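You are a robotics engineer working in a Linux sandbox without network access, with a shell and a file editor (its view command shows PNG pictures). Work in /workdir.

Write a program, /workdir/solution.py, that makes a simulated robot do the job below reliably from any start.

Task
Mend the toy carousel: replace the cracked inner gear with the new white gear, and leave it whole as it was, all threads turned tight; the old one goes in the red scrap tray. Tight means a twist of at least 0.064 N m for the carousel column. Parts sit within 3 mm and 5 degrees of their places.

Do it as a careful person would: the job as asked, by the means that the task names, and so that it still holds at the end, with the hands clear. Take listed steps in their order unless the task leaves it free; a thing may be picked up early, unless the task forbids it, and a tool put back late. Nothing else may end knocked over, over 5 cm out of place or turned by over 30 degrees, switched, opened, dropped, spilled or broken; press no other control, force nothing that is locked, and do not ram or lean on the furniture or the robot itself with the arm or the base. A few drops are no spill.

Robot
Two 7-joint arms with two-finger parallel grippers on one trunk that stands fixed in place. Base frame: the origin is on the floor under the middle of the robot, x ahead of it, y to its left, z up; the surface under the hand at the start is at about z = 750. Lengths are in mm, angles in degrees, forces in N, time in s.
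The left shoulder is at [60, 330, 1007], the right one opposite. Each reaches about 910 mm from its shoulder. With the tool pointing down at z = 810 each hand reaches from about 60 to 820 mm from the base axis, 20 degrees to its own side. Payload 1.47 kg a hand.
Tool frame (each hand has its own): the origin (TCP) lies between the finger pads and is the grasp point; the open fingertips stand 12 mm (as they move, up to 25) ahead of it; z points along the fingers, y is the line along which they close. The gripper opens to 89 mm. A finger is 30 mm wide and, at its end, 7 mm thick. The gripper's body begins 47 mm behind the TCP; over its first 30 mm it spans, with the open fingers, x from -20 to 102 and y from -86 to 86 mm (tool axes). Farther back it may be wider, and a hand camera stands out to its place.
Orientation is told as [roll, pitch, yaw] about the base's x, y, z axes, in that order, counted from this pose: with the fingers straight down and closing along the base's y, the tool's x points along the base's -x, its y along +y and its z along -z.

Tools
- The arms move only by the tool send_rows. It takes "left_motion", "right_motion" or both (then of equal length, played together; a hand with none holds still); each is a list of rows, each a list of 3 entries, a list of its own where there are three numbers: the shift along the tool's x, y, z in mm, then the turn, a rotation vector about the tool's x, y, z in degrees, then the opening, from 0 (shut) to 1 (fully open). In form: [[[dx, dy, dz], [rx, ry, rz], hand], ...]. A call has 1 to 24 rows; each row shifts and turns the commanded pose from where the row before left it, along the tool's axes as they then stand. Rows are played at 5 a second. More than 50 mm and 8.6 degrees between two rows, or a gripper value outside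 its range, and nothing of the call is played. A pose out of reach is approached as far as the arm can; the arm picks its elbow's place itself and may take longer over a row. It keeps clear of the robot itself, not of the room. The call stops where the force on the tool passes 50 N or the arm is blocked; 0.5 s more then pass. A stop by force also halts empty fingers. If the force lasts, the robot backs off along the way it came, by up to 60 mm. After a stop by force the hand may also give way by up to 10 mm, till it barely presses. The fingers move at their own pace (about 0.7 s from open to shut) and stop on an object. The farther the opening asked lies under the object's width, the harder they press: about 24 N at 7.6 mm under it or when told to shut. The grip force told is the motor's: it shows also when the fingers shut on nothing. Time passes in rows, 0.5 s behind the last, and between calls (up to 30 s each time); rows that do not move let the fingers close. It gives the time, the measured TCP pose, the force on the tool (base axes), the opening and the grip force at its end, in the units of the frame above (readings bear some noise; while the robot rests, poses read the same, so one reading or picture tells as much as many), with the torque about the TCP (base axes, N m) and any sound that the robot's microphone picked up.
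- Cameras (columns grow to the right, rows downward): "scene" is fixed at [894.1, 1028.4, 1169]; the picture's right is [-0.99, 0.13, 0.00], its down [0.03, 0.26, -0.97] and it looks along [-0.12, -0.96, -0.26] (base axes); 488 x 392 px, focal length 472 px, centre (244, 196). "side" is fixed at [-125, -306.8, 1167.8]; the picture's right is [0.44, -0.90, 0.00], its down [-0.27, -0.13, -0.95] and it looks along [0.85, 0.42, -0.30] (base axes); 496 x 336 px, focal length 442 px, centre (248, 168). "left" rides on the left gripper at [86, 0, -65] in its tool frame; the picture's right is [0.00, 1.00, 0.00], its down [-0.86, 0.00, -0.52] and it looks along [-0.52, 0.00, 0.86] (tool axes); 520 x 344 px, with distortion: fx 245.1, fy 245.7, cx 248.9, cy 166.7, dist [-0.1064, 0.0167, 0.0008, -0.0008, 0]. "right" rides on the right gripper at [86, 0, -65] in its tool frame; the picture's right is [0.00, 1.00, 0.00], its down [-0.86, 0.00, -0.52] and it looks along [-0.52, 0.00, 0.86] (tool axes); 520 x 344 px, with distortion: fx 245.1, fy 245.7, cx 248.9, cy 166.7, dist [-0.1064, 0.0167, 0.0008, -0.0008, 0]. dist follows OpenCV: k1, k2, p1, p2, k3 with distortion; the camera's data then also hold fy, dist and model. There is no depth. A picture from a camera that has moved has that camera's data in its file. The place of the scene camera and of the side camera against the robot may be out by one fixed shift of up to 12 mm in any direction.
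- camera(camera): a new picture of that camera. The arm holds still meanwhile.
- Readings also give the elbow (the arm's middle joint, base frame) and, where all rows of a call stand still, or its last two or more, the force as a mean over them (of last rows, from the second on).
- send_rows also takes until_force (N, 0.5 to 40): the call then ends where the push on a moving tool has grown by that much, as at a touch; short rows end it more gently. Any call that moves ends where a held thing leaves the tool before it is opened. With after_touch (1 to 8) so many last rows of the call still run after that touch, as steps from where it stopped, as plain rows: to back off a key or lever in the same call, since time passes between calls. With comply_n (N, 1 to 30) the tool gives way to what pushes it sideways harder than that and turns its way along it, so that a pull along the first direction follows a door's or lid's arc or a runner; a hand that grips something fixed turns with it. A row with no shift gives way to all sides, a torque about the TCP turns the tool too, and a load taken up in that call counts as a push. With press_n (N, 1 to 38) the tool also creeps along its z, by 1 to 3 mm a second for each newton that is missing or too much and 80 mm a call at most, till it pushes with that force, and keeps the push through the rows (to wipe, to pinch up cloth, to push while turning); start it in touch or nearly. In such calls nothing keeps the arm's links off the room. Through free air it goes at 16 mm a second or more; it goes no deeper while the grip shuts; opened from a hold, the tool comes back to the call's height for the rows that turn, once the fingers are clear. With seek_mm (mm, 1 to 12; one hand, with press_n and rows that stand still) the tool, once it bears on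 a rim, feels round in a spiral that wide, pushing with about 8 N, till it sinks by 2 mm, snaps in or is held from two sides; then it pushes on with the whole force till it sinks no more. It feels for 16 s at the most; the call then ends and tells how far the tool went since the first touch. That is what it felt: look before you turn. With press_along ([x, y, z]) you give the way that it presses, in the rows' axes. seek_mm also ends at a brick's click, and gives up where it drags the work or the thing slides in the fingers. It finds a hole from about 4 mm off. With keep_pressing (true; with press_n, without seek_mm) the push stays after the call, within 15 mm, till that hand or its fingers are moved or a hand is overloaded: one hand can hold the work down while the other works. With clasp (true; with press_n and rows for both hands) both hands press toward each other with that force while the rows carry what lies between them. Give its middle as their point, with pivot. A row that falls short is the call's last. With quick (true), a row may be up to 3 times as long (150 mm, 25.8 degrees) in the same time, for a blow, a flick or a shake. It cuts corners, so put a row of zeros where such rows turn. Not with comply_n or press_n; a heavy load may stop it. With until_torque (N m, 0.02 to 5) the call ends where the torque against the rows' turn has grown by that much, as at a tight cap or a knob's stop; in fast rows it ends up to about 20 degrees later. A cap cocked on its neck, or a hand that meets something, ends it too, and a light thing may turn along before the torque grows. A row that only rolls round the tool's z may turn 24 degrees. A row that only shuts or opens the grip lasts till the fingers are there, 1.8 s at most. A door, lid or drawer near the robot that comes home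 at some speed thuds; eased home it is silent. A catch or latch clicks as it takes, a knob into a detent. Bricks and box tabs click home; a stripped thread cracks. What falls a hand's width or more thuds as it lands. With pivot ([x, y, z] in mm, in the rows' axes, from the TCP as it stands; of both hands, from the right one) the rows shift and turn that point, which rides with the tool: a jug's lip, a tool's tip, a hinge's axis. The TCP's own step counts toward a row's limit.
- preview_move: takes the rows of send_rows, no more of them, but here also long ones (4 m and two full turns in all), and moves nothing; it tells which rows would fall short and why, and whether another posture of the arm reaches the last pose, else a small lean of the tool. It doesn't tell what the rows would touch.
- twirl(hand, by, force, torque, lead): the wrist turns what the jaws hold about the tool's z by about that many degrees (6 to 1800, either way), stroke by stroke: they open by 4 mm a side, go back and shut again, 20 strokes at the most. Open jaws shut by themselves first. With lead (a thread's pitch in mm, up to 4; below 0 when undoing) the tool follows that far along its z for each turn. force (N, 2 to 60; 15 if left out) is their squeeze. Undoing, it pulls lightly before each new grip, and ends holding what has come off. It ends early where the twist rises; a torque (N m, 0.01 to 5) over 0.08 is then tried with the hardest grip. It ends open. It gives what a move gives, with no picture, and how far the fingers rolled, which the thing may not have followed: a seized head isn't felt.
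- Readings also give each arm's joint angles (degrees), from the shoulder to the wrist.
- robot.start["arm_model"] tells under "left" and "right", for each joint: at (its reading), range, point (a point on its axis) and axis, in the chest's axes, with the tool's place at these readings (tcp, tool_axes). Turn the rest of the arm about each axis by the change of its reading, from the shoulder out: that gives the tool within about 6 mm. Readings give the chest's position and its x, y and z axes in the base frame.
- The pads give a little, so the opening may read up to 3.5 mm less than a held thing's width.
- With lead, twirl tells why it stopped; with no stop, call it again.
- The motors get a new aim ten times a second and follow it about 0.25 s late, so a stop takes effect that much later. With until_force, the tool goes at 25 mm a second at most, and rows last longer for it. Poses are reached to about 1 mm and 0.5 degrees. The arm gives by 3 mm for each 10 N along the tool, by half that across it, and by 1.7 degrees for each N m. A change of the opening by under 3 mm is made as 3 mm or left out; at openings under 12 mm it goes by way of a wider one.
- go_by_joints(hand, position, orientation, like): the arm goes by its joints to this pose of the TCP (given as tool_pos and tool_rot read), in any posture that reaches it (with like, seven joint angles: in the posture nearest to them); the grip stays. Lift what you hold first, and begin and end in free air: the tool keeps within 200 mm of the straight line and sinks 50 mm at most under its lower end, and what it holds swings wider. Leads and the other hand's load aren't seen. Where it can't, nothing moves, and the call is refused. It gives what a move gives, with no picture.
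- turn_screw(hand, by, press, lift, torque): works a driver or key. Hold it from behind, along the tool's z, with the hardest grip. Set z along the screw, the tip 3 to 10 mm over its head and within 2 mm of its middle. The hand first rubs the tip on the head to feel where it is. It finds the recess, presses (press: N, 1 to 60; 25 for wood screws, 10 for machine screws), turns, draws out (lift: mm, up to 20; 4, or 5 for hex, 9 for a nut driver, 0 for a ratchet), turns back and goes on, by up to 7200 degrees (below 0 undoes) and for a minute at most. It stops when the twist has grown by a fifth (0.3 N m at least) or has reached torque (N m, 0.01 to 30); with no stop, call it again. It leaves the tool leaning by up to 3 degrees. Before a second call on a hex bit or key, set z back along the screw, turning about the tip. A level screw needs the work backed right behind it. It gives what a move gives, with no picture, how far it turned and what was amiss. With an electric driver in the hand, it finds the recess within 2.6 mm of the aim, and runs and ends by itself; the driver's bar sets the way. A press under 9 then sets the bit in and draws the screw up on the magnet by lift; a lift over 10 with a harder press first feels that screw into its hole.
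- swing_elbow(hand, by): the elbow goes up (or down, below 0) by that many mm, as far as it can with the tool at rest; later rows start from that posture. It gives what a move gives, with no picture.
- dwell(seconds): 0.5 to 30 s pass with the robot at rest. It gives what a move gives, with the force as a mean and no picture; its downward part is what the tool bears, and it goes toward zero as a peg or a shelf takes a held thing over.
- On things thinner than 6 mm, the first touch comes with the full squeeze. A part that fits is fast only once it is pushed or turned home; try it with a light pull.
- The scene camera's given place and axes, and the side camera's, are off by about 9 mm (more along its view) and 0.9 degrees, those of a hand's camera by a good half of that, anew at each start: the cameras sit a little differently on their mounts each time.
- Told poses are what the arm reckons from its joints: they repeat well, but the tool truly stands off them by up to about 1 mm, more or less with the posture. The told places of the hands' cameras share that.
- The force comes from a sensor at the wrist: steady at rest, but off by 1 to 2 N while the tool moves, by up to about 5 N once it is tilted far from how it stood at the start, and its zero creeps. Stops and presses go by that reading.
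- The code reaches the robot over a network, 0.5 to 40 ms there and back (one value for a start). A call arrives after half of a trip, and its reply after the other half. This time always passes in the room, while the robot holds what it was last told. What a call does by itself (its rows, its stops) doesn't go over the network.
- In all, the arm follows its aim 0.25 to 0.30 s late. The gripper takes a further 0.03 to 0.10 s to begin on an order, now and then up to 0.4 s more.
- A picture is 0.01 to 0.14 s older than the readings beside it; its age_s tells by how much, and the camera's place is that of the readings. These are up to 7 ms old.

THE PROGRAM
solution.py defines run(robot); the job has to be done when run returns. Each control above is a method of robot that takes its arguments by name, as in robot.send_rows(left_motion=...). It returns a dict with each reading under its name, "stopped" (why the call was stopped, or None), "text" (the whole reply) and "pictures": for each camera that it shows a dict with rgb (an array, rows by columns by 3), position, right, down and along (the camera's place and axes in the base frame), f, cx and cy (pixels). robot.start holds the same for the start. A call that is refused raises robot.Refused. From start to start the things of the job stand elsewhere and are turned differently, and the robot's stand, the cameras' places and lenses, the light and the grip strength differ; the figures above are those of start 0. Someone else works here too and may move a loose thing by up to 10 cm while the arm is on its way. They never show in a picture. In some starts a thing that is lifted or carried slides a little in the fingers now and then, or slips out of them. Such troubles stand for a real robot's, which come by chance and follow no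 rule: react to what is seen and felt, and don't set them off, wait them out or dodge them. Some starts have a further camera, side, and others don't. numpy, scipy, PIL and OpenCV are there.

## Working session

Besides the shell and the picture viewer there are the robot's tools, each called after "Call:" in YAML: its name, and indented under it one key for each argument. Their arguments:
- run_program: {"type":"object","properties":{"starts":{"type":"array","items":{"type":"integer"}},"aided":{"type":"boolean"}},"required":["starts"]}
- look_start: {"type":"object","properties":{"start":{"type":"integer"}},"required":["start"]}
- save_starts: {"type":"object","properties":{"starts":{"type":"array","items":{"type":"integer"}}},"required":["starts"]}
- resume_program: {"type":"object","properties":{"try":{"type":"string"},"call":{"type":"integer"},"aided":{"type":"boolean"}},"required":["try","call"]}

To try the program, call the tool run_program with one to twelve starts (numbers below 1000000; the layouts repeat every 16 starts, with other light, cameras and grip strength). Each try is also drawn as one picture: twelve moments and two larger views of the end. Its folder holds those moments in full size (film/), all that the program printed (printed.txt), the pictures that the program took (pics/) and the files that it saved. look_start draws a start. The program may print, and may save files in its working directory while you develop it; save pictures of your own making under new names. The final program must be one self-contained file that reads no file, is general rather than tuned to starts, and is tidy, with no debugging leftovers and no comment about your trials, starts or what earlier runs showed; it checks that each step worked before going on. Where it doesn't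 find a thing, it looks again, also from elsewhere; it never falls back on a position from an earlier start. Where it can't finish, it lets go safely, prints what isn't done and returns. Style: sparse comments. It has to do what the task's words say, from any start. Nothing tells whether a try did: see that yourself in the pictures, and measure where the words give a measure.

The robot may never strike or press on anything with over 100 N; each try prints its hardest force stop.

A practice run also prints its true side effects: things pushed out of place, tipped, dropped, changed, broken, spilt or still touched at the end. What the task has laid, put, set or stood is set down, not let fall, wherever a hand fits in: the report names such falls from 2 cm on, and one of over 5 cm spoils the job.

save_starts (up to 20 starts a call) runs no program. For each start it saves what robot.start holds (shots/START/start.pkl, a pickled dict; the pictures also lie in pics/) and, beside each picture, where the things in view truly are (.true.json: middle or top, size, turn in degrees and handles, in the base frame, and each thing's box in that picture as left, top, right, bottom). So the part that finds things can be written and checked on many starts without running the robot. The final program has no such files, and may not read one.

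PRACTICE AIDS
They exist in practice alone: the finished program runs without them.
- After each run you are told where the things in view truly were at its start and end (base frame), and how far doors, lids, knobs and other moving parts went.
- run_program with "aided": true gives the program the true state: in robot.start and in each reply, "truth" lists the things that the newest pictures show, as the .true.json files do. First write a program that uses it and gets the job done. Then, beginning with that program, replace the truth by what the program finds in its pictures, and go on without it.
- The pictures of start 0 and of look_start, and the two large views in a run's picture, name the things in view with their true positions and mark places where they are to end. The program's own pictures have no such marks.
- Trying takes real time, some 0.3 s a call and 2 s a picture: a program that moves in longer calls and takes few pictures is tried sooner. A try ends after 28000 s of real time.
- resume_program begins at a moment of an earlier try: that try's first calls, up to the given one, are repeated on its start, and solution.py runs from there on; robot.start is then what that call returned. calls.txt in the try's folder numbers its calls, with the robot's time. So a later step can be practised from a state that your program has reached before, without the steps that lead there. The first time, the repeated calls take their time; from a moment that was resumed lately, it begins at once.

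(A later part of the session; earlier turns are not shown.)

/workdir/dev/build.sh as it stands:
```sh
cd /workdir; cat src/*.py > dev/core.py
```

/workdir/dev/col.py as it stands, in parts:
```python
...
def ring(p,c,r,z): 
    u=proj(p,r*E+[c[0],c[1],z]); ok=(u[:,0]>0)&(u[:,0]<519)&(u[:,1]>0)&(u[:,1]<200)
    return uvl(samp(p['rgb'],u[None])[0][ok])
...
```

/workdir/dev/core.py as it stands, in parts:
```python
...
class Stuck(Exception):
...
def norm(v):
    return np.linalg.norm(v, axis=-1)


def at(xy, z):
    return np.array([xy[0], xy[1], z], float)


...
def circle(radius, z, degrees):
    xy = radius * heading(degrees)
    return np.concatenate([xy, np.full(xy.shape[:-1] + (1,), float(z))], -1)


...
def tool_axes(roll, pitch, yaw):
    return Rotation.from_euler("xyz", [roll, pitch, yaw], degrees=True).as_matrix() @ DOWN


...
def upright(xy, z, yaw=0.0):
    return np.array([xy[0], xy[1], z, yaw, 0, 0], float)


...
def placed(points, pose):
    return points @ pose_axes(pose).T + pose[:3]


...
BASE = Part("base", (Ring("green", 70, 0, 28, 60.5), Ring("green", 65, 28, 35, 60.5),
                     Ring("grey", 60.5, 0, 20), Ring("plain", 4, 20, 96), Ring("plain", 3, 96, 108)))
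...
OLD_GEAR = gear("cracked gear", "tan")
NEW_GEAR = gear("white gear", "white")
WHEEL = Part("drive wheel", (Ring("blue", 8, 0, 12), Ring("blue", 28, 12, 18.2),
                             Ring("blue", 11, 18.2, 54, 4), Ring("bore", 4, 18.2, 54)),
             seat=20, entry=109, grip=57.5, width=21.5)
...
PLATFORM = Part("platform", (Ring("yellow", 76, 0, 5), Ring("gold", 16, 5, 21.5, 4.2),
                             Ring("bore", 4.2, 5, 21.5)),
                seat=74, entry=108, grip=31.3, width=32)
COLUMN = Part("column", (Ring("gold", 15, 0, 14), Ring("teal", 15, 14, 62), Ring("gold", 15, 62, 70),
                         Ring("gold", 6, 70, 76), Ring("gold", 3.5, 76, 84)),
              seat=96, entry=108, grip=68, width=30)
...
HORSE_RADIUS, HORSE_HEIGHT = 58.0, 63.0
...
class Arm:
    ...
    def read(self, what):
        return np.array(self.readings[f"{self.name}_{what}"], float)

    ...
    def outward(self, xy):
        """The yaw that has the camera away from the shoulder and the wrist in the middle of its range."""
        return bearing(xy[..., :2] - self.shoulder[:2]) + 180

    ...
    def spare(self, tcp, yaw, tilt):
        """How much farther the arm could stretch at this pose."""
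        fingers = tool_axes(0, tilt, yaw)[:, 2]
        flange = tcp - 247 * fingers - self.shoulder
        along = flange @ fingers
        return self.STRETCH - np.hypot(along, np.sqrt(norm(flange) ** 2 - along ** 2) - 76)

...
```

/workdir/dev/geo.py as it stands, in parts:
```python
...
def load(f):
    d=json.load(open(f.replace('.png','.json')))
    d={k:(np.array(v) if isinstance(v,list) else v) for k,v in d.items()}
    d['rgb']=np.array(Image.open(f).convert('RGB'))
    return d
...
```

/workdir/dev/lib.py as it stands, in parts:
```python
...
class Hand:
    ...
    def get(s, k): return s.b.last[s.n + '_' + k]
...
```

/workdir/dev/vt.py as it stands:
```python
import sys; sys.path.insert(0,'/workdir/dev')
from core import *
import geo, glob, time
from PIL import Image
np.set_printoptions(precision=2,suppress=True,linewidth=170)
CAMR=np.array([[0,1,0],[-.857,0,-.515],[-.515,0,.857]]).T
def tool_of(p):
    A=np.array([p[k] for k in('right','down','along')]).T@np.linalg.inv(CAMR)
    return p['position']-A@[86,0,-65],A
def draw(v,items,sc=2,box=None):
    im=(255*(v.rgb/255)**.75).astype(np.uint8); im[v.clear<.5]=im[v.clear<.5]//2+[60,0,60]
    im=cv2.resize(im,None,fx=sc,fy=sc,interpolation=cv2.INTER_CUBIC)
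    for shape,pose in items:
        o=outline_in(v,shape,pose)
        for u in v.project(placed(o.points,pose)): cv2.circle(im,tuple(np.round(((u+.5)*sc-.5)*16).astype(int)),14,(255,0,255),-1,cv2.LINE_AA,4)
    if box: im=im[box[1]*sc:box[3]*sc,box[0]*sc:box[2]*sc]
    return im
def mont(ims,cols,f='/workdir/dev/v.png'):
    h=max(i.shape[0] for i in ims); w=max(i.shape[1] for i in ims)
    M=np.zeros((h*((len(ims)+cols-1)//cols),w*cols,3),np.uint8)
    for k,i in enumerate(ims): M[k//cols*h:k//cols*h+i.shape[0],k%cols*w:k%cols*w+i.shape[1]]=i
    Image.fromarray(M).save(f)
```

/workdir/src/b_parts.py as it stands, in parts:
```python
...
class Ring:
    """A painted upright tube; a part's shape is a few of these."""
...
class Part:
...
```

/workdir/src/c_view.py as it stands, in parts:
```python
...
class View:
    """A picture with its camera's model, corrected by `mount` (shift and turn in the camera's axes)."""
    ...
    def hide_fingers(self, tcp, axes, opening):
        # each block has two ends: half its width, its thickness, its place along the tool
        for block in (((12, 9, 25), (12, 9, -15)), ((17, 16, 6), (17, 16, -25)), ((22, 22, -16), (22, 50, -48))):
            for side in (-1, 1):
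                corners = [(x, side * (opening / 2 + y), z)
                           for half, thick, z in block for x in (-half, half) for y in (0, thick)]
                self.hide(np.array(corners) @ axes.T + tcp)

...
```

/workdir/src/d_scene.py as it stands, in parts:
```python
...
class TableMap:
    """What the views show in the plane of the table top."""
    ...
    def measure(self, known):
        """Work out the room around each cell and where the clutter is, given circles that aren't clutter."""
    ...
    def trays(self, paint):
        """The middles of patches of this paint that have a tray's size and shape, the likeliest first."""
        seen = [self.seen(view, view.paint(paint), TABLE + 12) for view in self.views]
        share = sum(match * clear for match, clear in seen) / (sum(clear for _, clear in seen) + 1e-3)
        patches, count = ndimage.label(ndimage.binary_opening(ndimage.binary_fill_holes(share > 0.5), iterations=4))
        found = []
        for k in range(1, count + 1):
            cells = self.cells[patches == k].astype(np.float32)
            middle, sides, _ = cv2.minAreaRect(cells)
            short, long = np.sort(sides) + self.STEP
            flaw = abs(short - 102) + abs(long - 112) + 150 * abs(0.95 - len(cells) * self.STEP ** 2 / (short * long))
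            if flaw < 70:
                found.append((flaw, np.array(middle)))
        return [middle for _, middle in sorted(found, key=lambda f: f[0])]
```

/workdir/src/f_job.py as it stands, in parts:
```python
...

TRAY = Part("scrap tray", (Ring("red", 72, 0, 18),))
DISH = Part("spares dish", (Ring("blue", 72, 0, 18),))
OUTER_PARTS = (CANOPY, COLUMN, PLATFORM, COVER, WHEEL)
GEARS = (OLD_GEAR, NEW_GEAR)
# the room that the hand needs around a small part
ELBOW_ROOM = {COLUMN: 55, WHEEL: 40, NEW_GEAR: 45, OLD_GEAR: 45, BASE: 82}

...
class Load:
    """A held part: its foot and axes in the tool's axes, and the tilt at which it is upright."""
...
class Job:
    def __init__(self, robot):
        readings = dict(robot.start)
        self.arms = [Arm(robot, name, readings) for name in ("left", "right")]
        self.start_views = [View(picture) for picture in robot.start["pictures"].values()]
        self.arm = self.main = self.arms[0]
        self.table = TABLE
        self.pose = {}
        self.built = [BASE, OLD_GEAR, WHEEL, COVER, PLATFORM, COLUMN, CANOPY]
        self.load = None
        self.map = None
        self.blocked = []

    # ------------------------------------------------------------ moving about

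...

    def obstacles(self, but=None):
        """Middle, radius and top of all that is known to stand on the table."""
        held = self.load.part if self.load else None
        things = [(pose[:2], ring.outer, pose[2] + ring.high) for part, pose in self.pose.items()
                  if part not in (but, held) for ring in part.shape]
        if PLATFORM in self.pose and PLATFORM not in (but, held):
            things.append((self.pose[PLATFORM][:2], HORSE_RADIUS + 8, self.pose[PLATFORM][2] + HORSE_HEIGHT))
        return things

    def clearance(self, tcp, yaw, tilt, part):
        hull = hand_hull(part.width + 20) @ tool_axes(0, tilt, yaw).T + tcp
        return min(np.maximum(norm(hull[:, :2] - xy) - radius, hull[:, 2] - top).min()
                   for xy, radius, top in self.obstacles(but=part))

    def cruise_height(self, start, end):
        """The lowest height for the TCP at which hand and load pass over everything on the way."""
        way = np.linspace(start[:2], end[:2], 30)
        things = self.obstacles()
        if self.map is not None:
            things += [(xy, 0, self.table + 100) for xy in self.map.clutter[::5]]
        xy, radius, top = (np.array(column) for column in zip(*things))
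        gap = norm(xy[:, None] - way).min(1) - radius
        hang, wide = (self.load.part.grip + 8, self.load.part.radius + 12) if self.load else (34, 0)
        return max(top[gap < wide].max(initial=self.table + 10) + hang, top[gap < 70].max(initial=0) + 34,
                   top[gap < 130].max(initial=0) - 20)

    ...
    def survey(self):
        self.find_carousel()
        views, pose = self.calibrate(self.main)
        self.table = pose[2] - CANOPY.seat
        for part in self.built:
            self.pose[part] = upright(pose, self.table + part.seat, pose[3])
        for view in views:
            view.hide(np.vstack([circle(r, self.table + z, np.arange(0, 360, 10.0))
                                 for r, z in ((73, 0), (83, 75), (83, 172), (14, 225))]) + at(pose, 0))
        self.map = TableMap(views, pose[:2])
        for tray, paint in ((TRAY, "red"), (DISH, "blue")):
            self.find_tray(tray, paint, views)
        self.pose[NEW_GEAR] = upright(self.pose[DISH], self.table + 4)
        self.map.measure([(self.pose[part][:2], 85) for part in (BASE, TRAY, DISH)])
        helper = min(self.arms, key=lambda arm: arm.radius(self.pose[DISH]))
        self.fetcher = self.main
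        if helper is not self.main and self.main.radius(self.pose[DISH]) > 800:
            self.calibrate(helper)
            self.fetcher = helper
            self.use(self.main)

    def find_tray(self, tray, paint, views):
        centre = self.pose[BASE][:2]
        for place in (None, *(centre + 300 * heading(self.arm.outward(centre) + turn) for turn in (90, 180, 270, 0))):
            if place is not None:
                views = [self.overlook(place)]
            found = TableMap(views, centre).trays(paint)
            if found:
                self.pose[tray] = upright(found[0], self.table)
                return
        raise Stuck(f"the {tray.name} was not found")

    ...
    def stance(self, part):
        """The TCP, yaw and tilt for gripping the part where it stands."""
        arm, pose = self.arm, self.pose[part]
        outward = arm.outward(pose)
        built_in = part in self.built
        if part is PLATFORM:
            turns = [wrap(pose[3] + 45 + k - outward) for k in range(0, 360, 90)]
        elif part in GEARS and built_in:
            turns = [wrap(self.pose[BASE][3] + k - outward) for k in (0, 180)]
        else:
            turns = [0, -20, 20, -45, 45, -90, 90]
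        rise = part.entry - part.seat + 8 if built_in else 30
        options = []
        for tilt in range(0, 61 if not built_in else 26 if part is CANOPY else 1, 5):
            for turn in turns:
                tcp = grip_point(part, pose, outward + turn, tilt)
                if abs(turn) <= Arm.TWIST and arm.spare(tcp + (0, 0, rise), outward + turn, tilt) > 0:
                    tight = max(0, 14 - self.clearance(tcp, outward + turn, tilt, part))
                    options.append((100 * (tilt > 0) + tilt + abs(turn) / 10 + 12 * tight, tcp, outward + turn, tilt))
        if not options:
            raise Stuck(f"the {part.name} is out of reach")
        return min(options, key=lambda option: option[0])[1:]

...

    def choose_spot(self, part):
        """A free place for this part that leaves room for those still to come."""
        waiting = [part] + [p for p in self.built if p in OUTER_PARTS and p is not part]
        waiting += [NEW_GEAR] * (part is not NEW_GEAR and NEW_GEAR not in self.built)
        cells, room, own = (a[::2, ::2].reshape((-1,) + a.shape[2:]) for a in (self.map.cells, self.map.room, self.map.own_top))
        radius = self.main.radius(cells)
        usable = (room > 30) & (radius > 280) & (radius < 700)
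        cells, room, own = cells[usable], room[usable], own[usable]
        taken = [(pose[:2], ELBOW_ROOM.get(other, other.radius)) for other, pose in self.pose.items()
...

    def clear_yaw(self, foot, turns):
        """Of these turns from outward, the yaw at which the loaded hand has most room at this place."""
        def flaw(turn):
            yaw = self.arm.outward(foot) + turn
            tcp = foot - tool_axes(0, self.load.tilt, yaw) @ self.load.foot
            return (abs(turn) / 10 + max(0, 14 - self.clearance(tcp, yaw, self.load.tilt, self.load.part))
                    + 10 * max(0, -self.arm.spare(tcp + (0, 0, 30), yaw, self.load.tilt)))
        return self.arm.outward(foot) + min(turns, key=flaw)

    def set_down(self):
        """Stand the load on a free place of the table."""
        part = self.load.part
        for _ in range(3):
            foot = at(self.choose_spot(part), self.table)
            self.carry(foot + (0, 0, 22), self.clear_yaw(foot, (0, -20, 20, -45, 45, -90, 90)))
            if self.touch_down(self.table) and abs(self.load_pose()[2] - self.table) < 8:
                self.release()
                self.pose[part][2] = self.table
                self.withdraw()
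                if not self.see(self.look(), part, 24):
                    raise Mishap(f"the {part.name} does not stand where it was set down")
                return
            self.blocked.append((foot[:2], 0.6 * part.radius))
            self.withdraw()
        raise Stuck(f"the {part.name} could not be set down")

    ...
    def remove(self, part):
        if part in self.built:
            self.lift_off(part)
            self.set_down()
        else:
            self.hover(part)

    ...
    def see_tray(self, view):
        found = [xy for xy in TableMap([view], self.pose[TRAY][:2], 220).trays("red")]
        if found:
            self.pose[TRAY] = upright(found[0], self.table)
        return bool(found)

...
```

View /workdir/start0/pics/000_scene.png

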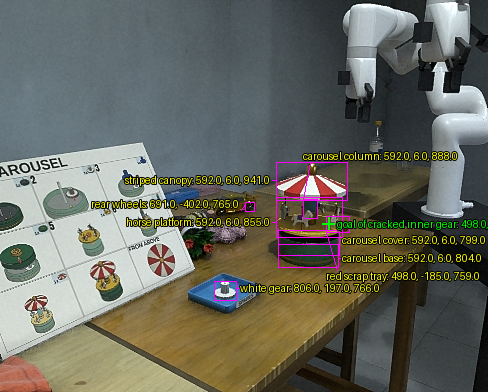

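View /workdir/dev/v.png

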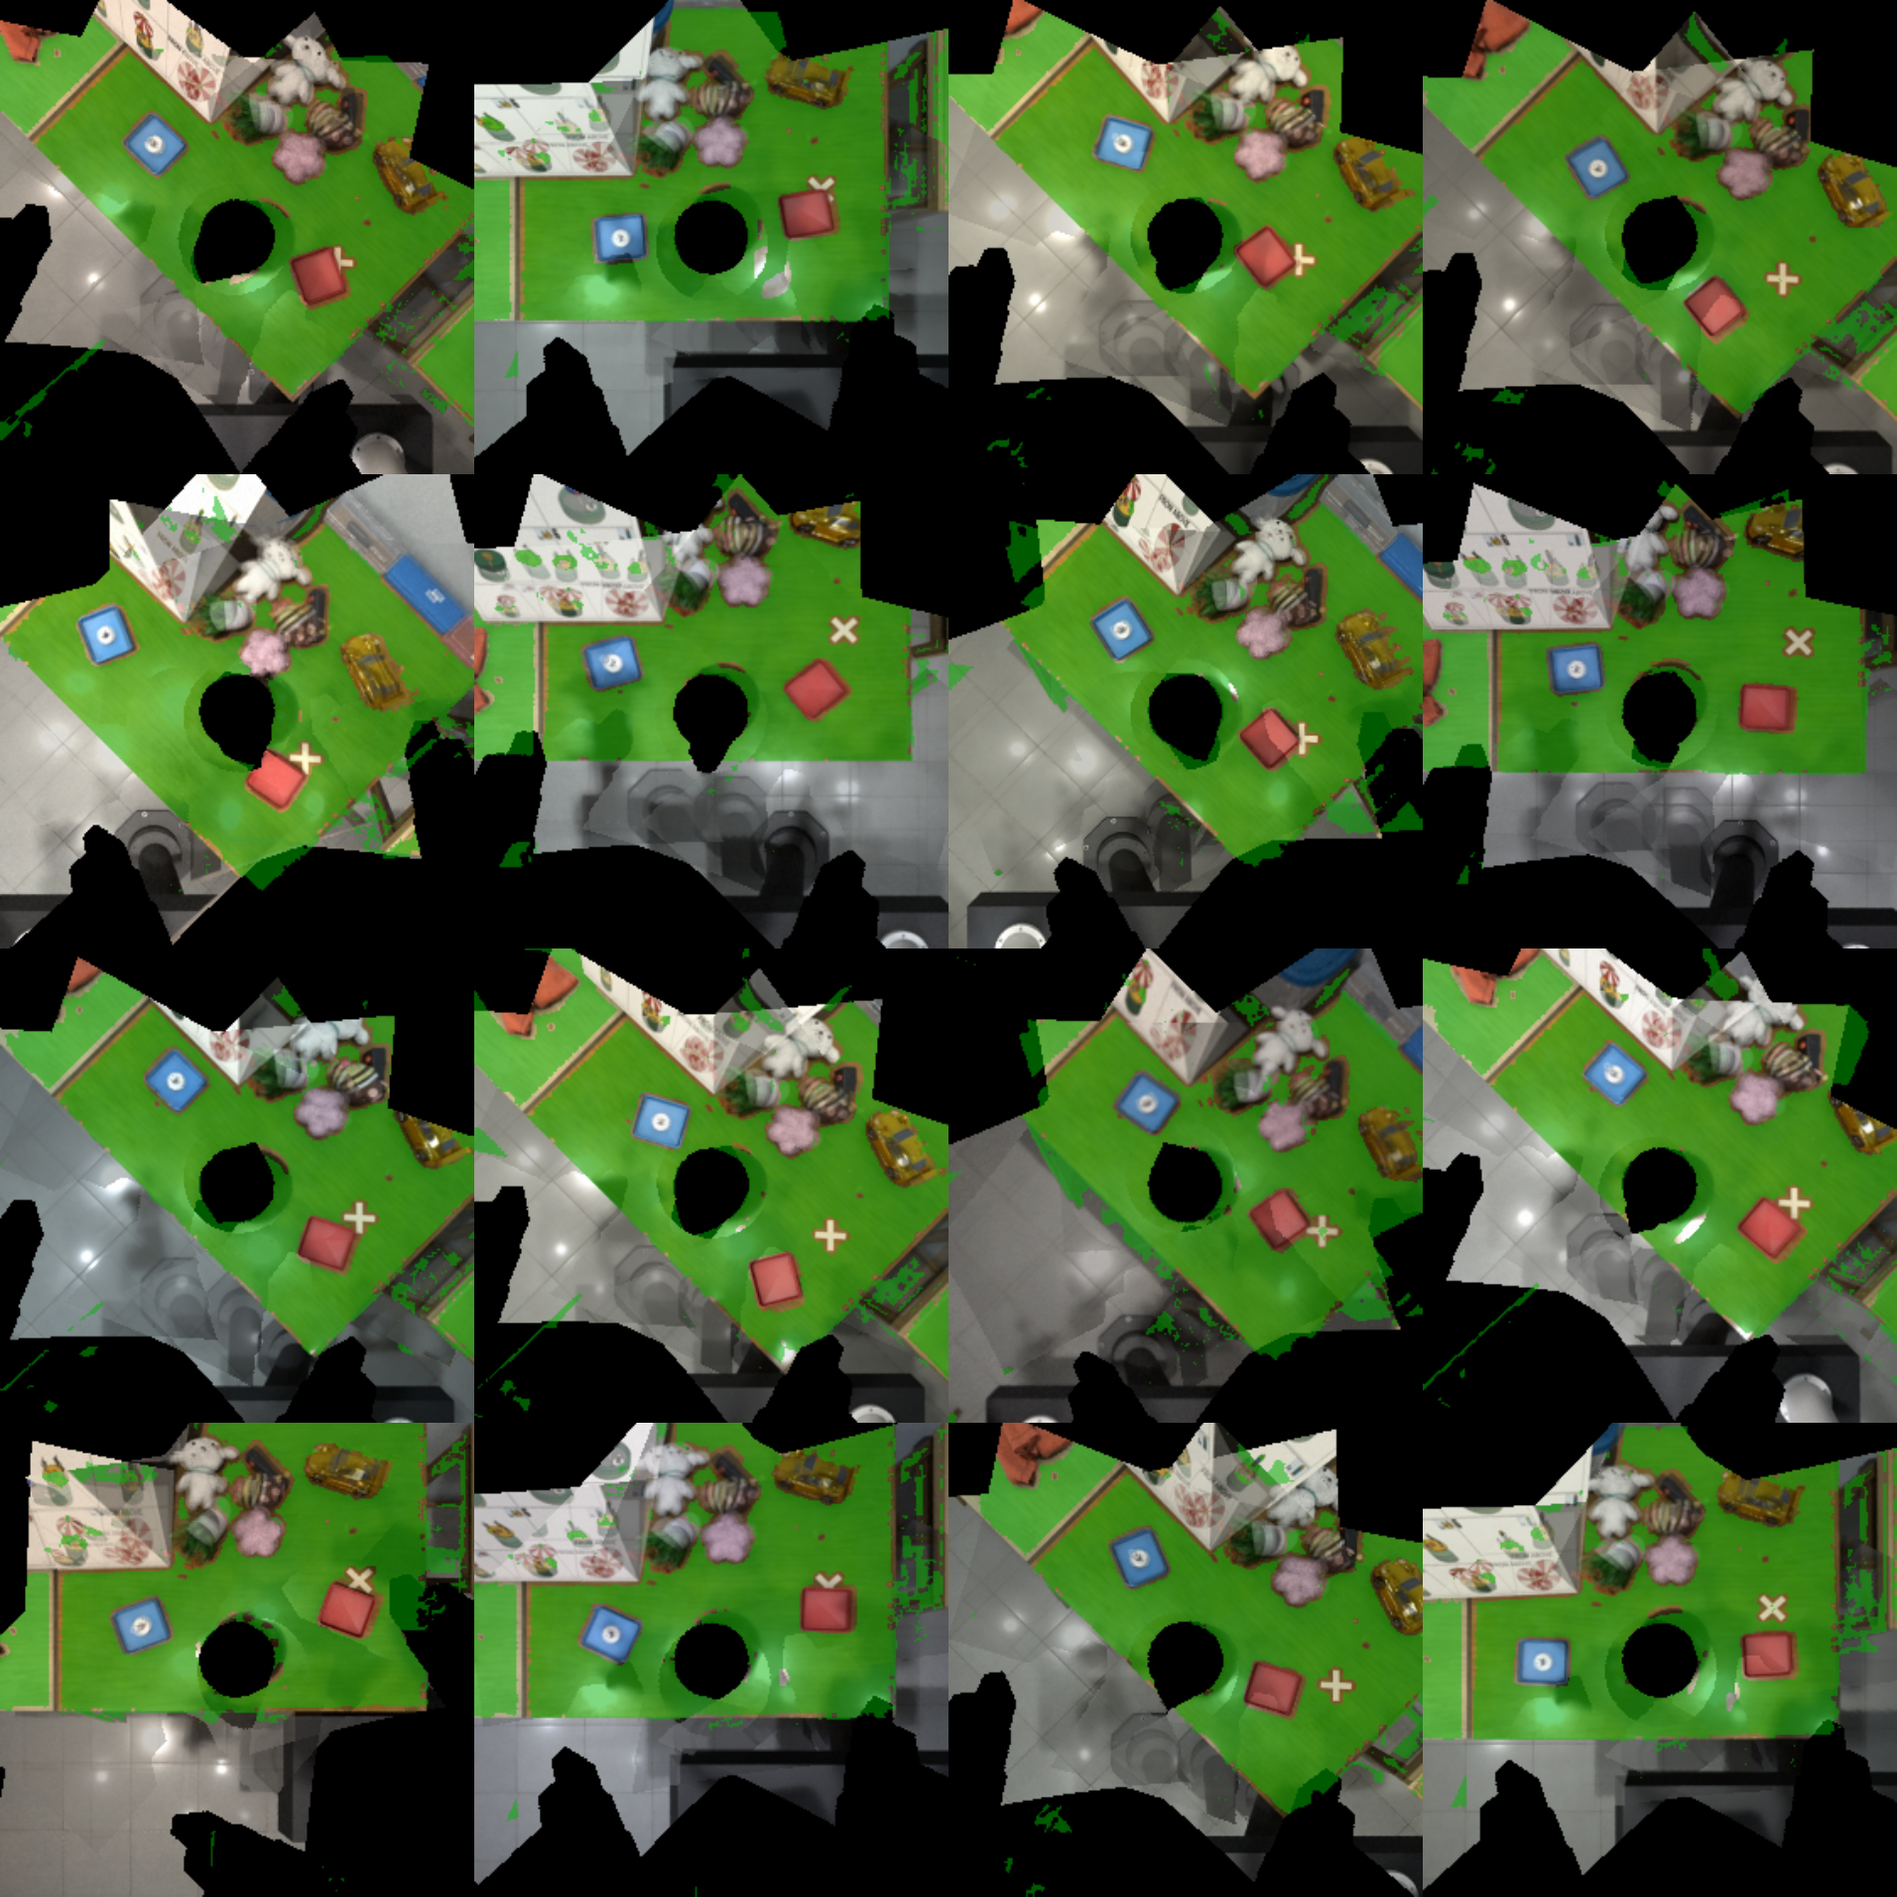

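```bash
cd /workdir; python - <<'EOF'
import re
p='src/d_scene.py'; s=open(p).read()
s=s.replace('''        """The middles of patches of this paint that have a tray's size and shape, the likeliest first."""''','''        """The middle and yaw of each patch of this paint with a tray's size and shape, the likeliest first."""''')
s=s.replace('''middle, sides, _ = cv2.minAreaRect(cells)''','''middle, sides, yaw = cv2.minAreaRect(cells)''')
s=s.replace('''found.append((flaw, np.array(middle)))
        return [middle for _, middle in sorted(found, key=lambda f: f[0])]''','''found.append((flaw, np.array(middle), yaw))
        return [place for _, *place in sorted(found, key=lambda f: f[0])]''')
open(p,'w').write(s)
p='src/f_job.py'; s=open(p).read()
s=s.replace('''TRAY = Part("scrap tray", (Ring("red", 72, 0, 18),))
DISH = Part("spares dish", (Ring("blue", 72, 0, 18),))''','''TRAY, DISH = (Part(name, tuple(Ring(paint, 27, 0, 18, x=x, y=y) for x in (-30, 0, 30) for y in (-30, 0, 30)))
              for name, paint in (("scrap tray", "red"), ("spares dish", "blue")))''')
s=s.replace('''ELBOW_ROOM = {COLUMN: 55, WHEEL: 40, NEW_GEAR: 45, OLD_GEAR: 45, BASE: 82}''','''ELBOW_ROOM = {COLUMN: 32, WHEEL: 34, NEW_GEAR: 32, BASE: 80}''')
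s=s.replace('''        things = [(pose[:2], ring.outer, pose[2] + ring.high) for part, pose in self.pose.items()
                  if part not in (but, held) for ring in part.shape]
        if PLATFORM in self.pose and PLATFORM not in (but, held):''','''        things = [(placed(np.array([ring.x, ring.y, 0]), pose)[:2], ring.outer, pose[2] + ring.high)
                  for part, pose in self.pose.items() if part not in (*but, held) for ring in part.shape]
        if PLATFORM in self.pose and PLATFORM not in (*but, held):''')
s=s.replace('def obstacles(self, but=None):','def obstacles(self, but=()):')
s=s.replace('''        return min(np.maximum(norm(hull[:, :2] - xy) - radius, hull[:, 2] - top).min()
                   for xy, radius, top in self.obstacles(but=part))''','''        xy, radius, top = self.obstacles(but=(part, TRAY, DISH))
        return np.maximum(norm(hull[:, None, :2] - xy) - radius, hull[:, 2:] - top).min()''')
s=s.replace('''self.pose[PLATFORM][2] + HORSE_HEIGHT))
        return things
''','''self.pose[PLATFORM][2] + HORSE_HEIGHT))
        things += [(xy, 0, self.table + 100) for xy in (self.map.clutter[::5] if self.map else ())]
        return (np.array(column) for column in zip(*things))
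''')
s=s.replace('''        things = self.obstacles()
        if self.map is not None:
            things += [(xy, 0, self.table + 100) for xy in self.map.clutter[::5]]
        xy, radius, top = (np.array(column) for column in zip(*things))
''','''        xy, radius, top = self.obstacles()
''')
s=s.replace('''        self.map = TableMap(views, pose[:2])
        for tray''','''        table_map = TableMap(views, pose[:2])
        for tray''')
s=s.replace('''        self.map.measure([(self.pose[part][:2], 85) for part in (BASE, TRAY, DISH)])''','''        table_map.measure([(self.pose[part][:2], 90) for part in (BASE, TRAY, DISH)])
        self.map = table_map''')
s=s.replace('self.pose[tray] = upright(found[0], self.table)','self.pose[tray] = upright(found[0][0], self.table, found[0][1])')
s=s.replace('''        found = [xy for xy in TableMap([view], self.pose[TRAY][:2], 220).trays("red")]
        if found:
            self.pose[TRAY] = upright(found[0], self.table)''','''        found = TableMap([view], self.pose[TRAY][:2], 220).trays("red")
        if found:
            self.pose[TRAY] = upright(found[0][0], self.table, found[0][1])''')
a=s.index('    def choose_spot'); b=s.index('    def clear_yaw')
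s=s[:a]+'''    def free_cells(self, part):
        """Places within reach, their distance from clutter or the edge, from known things, and their cost."""
        cells, room, own = (a[::2, ::2].reshape((-1,) + a.shape[2:])
                            for a in (self.map.cells, self.map.room, self.map.own_top))
        radius = self.main.radius(cells)
        usable = (room > 24) & (radius > 280) & (radius < 708)
        cells, room, own = cells[usable], room[usable], own[usable]
        taken = list(self.blocked)
        for other, pose in self.pose.items():
            if other in (TRAY, DISH):
                taken += [(placed(np.array([ring.x, ring.y, 0]), pose)[:2], ring.outer) for ring in other.shape]
            elif other is not part and (other is BASE or other not in self.built):
                taken.append((pose[:2], ELBOW_ROOM.get(other, other.radius)))
        gaps = np.min([norm(cells - xy) - size for xy, size in taken], axis=0)
        return cells, room, gaps, 0.03 * norm(cells - self.pose[BASE][:2]) + 12 * ~own

    def choose_spot(self, part):
        """A free place for this part that leaves room for those still to come."""
        waiting = [part] + [p for p in self.built if p in OUTER_PARTS and p is not part and OLD_GEAR in self.built]
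        waiting += [NEW_GEAR] * (part is not NEW_GEAR and self.main.radius(self.pose[NEW_GEAR]) > 700)
        cells, room, gaps, cost = self.free_cells(part)
        size = {p: ELBOW_ROOM.get(p, p.radius) for p in waiting}
        costs = {p: cost + (p is NEW_GEAR) * np.maximum(self.fetcher.radius(cells) - 760, 0) for p in waiting}

        def rate(p, spots):
            left = np.min([gaps] + [norm(cells - xy) - size[q] for q, xy in spots.items() if q is not p], axis=0)
            margin = np.minimum(left - size[p], room - max(0.8 * p.radius, 30))
            return np.minimum(margin, 40) + 4 * np.minimum(margin, 14) - costs[p], margin

        random, plans = np.random.default_rng(0), []
        for attempt in range(60):
            spots = {p: xy for p, xy in self.plan.items() if p in waiting and not attempt}
            for p in sorted(waiting, key=lambda p: -p.radius + random.normal(0, 15)):
                pull = cells @ random.normal(0, 0.15, 2) + random.normal(0, 0.15) * norm(cells - self.pose[BASE][:2])
                spots.setdefault(p, cells[(rate(p, spots)[0] + pull).argmax()])
            for p in waiting * 3:
                spots[p] = cells[rate(p, spots)[0].argmax()]
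            plans.append((sum(rate(p, spots)[0][norm(cells - spots[p]).argmin()] for p in waiting), spots))
        self.plan = max(plans, key=lambda plan: plan[0])[1]
        value, margin = rate(part, self.plan)
        if part is NEW_GEAR and self.load:
            for k in np.argsort(-value)[:250]:
                value[k] += 100 - 5 * self.best_yaw(at(cells[k], self.table))[1]
        best = value.argmax()
        if margin[best] < -4:
            raise Stuck(f"there is no room to set the {part.name} down")
        self.margin = margin[best]
        return cells[best]

'''+s[b:]
a=s.index('    def clear_yaw'); b=s.index('    def set_down')
s=s[:a]+'''    def best_yaw(self, foot):
        """The yaw at which the loaded hand has most room at this place, and how far short of ideal it is."""
        options = []
        for turn in TURNS:
            yaw = self.arm.outward(foot) + turn
            tcp = foot - tool_axes(0, self.load.tilt, yaw) @ self.load.foot
            options.append((yaw, abs(turn) / 10 + max(0, 18 - self.clearance(tcp, yaw, self.load.tilt, self.load.part))
                            + 10 * max(0, -self.arm.spare(tcp + (0, 0, 30), yaw, self.load.tilt))))
            if options[-1][1] <= abs(turn) / 10:
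                break
        return min(options, key=lambda option: option[1])

'''+s[b:]
s=s.replace("self.clear_yaw(foot, (0, -20, 20, -45, 45, -90, 90))","self.best_yaw(foot)[0]")
s=s.replace("turns = [0, -20, 20, -45, 45, -90, 90]","turns = TURNS")
s=s.replace("GEARS = (OLD_GEAR, NEW_GEAR)\n","GEARS = (OLD_GEAR, NEW_GEAR)\nTURNS = (0, -20, 20, -45, 45, -90, 90)\n")
s=s.replace("        self.blocked = []\n","        self.blocked = []\n        self.plan = {}\n")
open(p,'w').write(s)
EOF
cat > dev/t6.py <<'EOF'
from vt import *
import pickle,types
D=pickle.load(open('dev/cal.pkl','rb')); ims=[]
for s,(d,K,G,pose) in D.items():
    st=pickle.load(open(f'shots/{s}/start.pkl','rb')); j=Job(types.SimpleNamespace(start=st))
    fs=[f for f in sorted(glob.glob(f'runs/{d}_start{s}/pics/*.png')) if '/000_' not in f][:7]
    vs=[]
    for f in fs:
        p=geo.load(f); v=View(p,K,G); v.hide_fingers(*tool_of(p),88.7); vs.append(v)
    j.find_carousel=lambda:None; j.main=j.arm=min(j.arms,key=lambda a:a.radius(pose)); j.calibrate=lambda a:(vs,pose); j.use=lambda a:None
    j.survey(); t=time.time(); m=j.map
    seen=[m.seen(v,v.rgb,750) for v in vs[4:]]
    im=sum(a*c[...,None] for a,c in seen)/(sum(c for a,c in seen)+1e-3)[...,None]
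    im[m.room>0]=im[m.room>0]*.6+[0,50,0]; im=im.astype(np.uint8).copy()
    ij=lambda xy:tuple(int(k) for k in np.round((xy[:2]-m.cells[0,0])/4).astype(int)[::-1])
    for c in m.clutter[::3]: im[ij(c)[::-1]]=(255,0,0)
    cv2.circle(im,ij(j.main.shoulder),177,(255,255,0),1)
    o=[]
    try:
      for part in OUTER_PARTS+(NEW_GEAR,):
        if part is NEW_GEAR: j.arm=j.fetcher
        tcp,yaw,tilt=j.stance(part); c=round(j.clearance(tcp,yaw,tilt,part))
        A=tool_axes(0,tilt,yaw); j.load=Load(part,(j.pose[part][:3]-tcp)@A,A.T,tilt)
        if part in j.built: j.built.remove(part)
        xy=j.choose_spot(part); y,fl=j.best_yaw(at(xy,750)); j.pose[part]=upright(xy,750); j.load=None
        o.append(f'{tilt}/{c}/m{j.margin:.0f}/f{fl:.0f}')
        cv2.circle(im,ij(xy),int(part.radius/4),(255,255,255),1)
    except Stuck as e: o.append(str(e))
    print(s,j.main.name,j.fetcher.name,*o,round(time.time()-t,1))
    ims.append(cv2.resize(im[::-1,::-1][40:240],None,fx=1.4,fy=1.4))
mont(ims,4)
EOF
sh dev/build.sh; python dev/t6.py
```

```text
Traceback (most recent call last):
  File "/workdir/dev/t6.py", line 25, in <module>
    xy=j.choose_spot(part); y,fl=j.best_yaw(at(xy,750)); j.pose[part]=upright(xy,750); j.load=None
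  File "/workdir/dev/core.py", line 1064, in choose_spot
    waiting += [NEW_GEAR] * (part is not NEW_GEAR and self.main.radius(self.pose[NEW_GEAR]) > 700)
               ~~~~~~~~~~~^~~~~~~~~~~~~~~~~~~~~~~~~~~~~~~~~~~~~~~~~~~~~~~~~~~~~~~~~~~~~~~~~~~~~~~~
TypeError: can't multiply sequence by non-int of type 'numpy.bool'
```

```bash
cd /workdir; python - <<'EOF'
p='src/f_job.py'; s=open(p).read()
s=s.replace('''        waiting += [NEW_GEAR] * (part is not NEW_GEAR and self.main.radius(self.pose[NEW_GEAR]) > 700)
''','''        if part is not NEW_GEAR and self.main.radius(self.pose[NEW_GEAR]) > 700:
            waiting.append(NEW_GEAR)
''')
open(p,'w').write(s)
EOF
sh dev/build.sh; python dev/t6.py
```

```text
0 left left 0/26/m21/f0 0/3/m30/f2 0/13/m25/f0 0/20/m12/f0 0/18/m38/f0 10/34/m19/f0 13.9
1 left left 0/26/m29/f2 0/3/m41/f3 0/13/m36/f0 0/20/m35/f0 0/18/m41/f2 0/39/m36/f0 9.6
2 left left 0/26/m14/f0 0/3/m16/f2 0/13/m13/f1 0/20/m14/f0 0/18/m16/f2 25/37/m14/f4 13.3
3 left left 0/26/m15/f2 0/3/m34/f0 0/13/m2/f0 0/20/m10/f0 0/18/m26/f0 15/33/m34/f0 9.5
4 right left 0/26/m40/f0 0/3/m41/f2 0/13/m34/f0 0/20/m35/f0 0/18/m41/f0 15/54/m37/f0 8.9
5 left left 0/26/m0/f0 0/3/m40/f4 0/13/m12/f0 0/20/m15/f0 0/18/m27/f2 0/29/m18/f0 6.2
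6 right left 0/26/m33/f0 0/3/m27/f2 0/13/m19/f4 0/20/m21/f15 0/18/m30/f0 20/65/m19/f0 17.5
7 left left 0/26/m-1/f0 0/3/m24/f4 0/13/m12/f0 0/20/m16/f0 0/18/m22/f0 0/29/m19/f0 6.6
8 left left 5/26/m20/f0 0/3/m15/f0 0/13/m16/f0 0/20/m20/f0 0/18/m21/f0 45/33/m13/f0 8.1
9 left left 0/26/m22/f0 0/3/m42/f0 0/13/m16/f0 0/20/m15/f0 0/18/m36/f3 10/29/m29/f0 8.1
10 right left 5/26/m37/f0 0/3/m41/f4 0/13/m35/f0 0/20/m20/f2 0/18/m31/f4 35/41/m28/f0 13.1
11 left left 0/26/m12/f0 0/3/m38/f3 0/13/m15/f0 0/20/m10/f0 0/18/m15/f9 20/20/m35/f0 7.3
12 left left 0/26/m31/f2 0/3/m44/f0 0/13/m26/f4 0/20/m23/f0 0/18/m43/f4 0/47/m35/f0 16.1
13 left left 0/26/m27/f2 0/3/m40/f0 0/13/m29/f2 0/20/m28/f2 0/18/m40/f10 0/19/m44/f0 9.4
14 left left 0/26/m12/f0 0/3/m24/f15 0/13/m6/f0 0/20/m10/f0 0/18/m43/f2 25/30/m23/f0 10.8
15 left left 0/26/m16/f0 0/3/m42/f2 0/13/m32/f9 0/20/m36/f0 0/18/m41/f0 0/55/m41/f0 8.7
```

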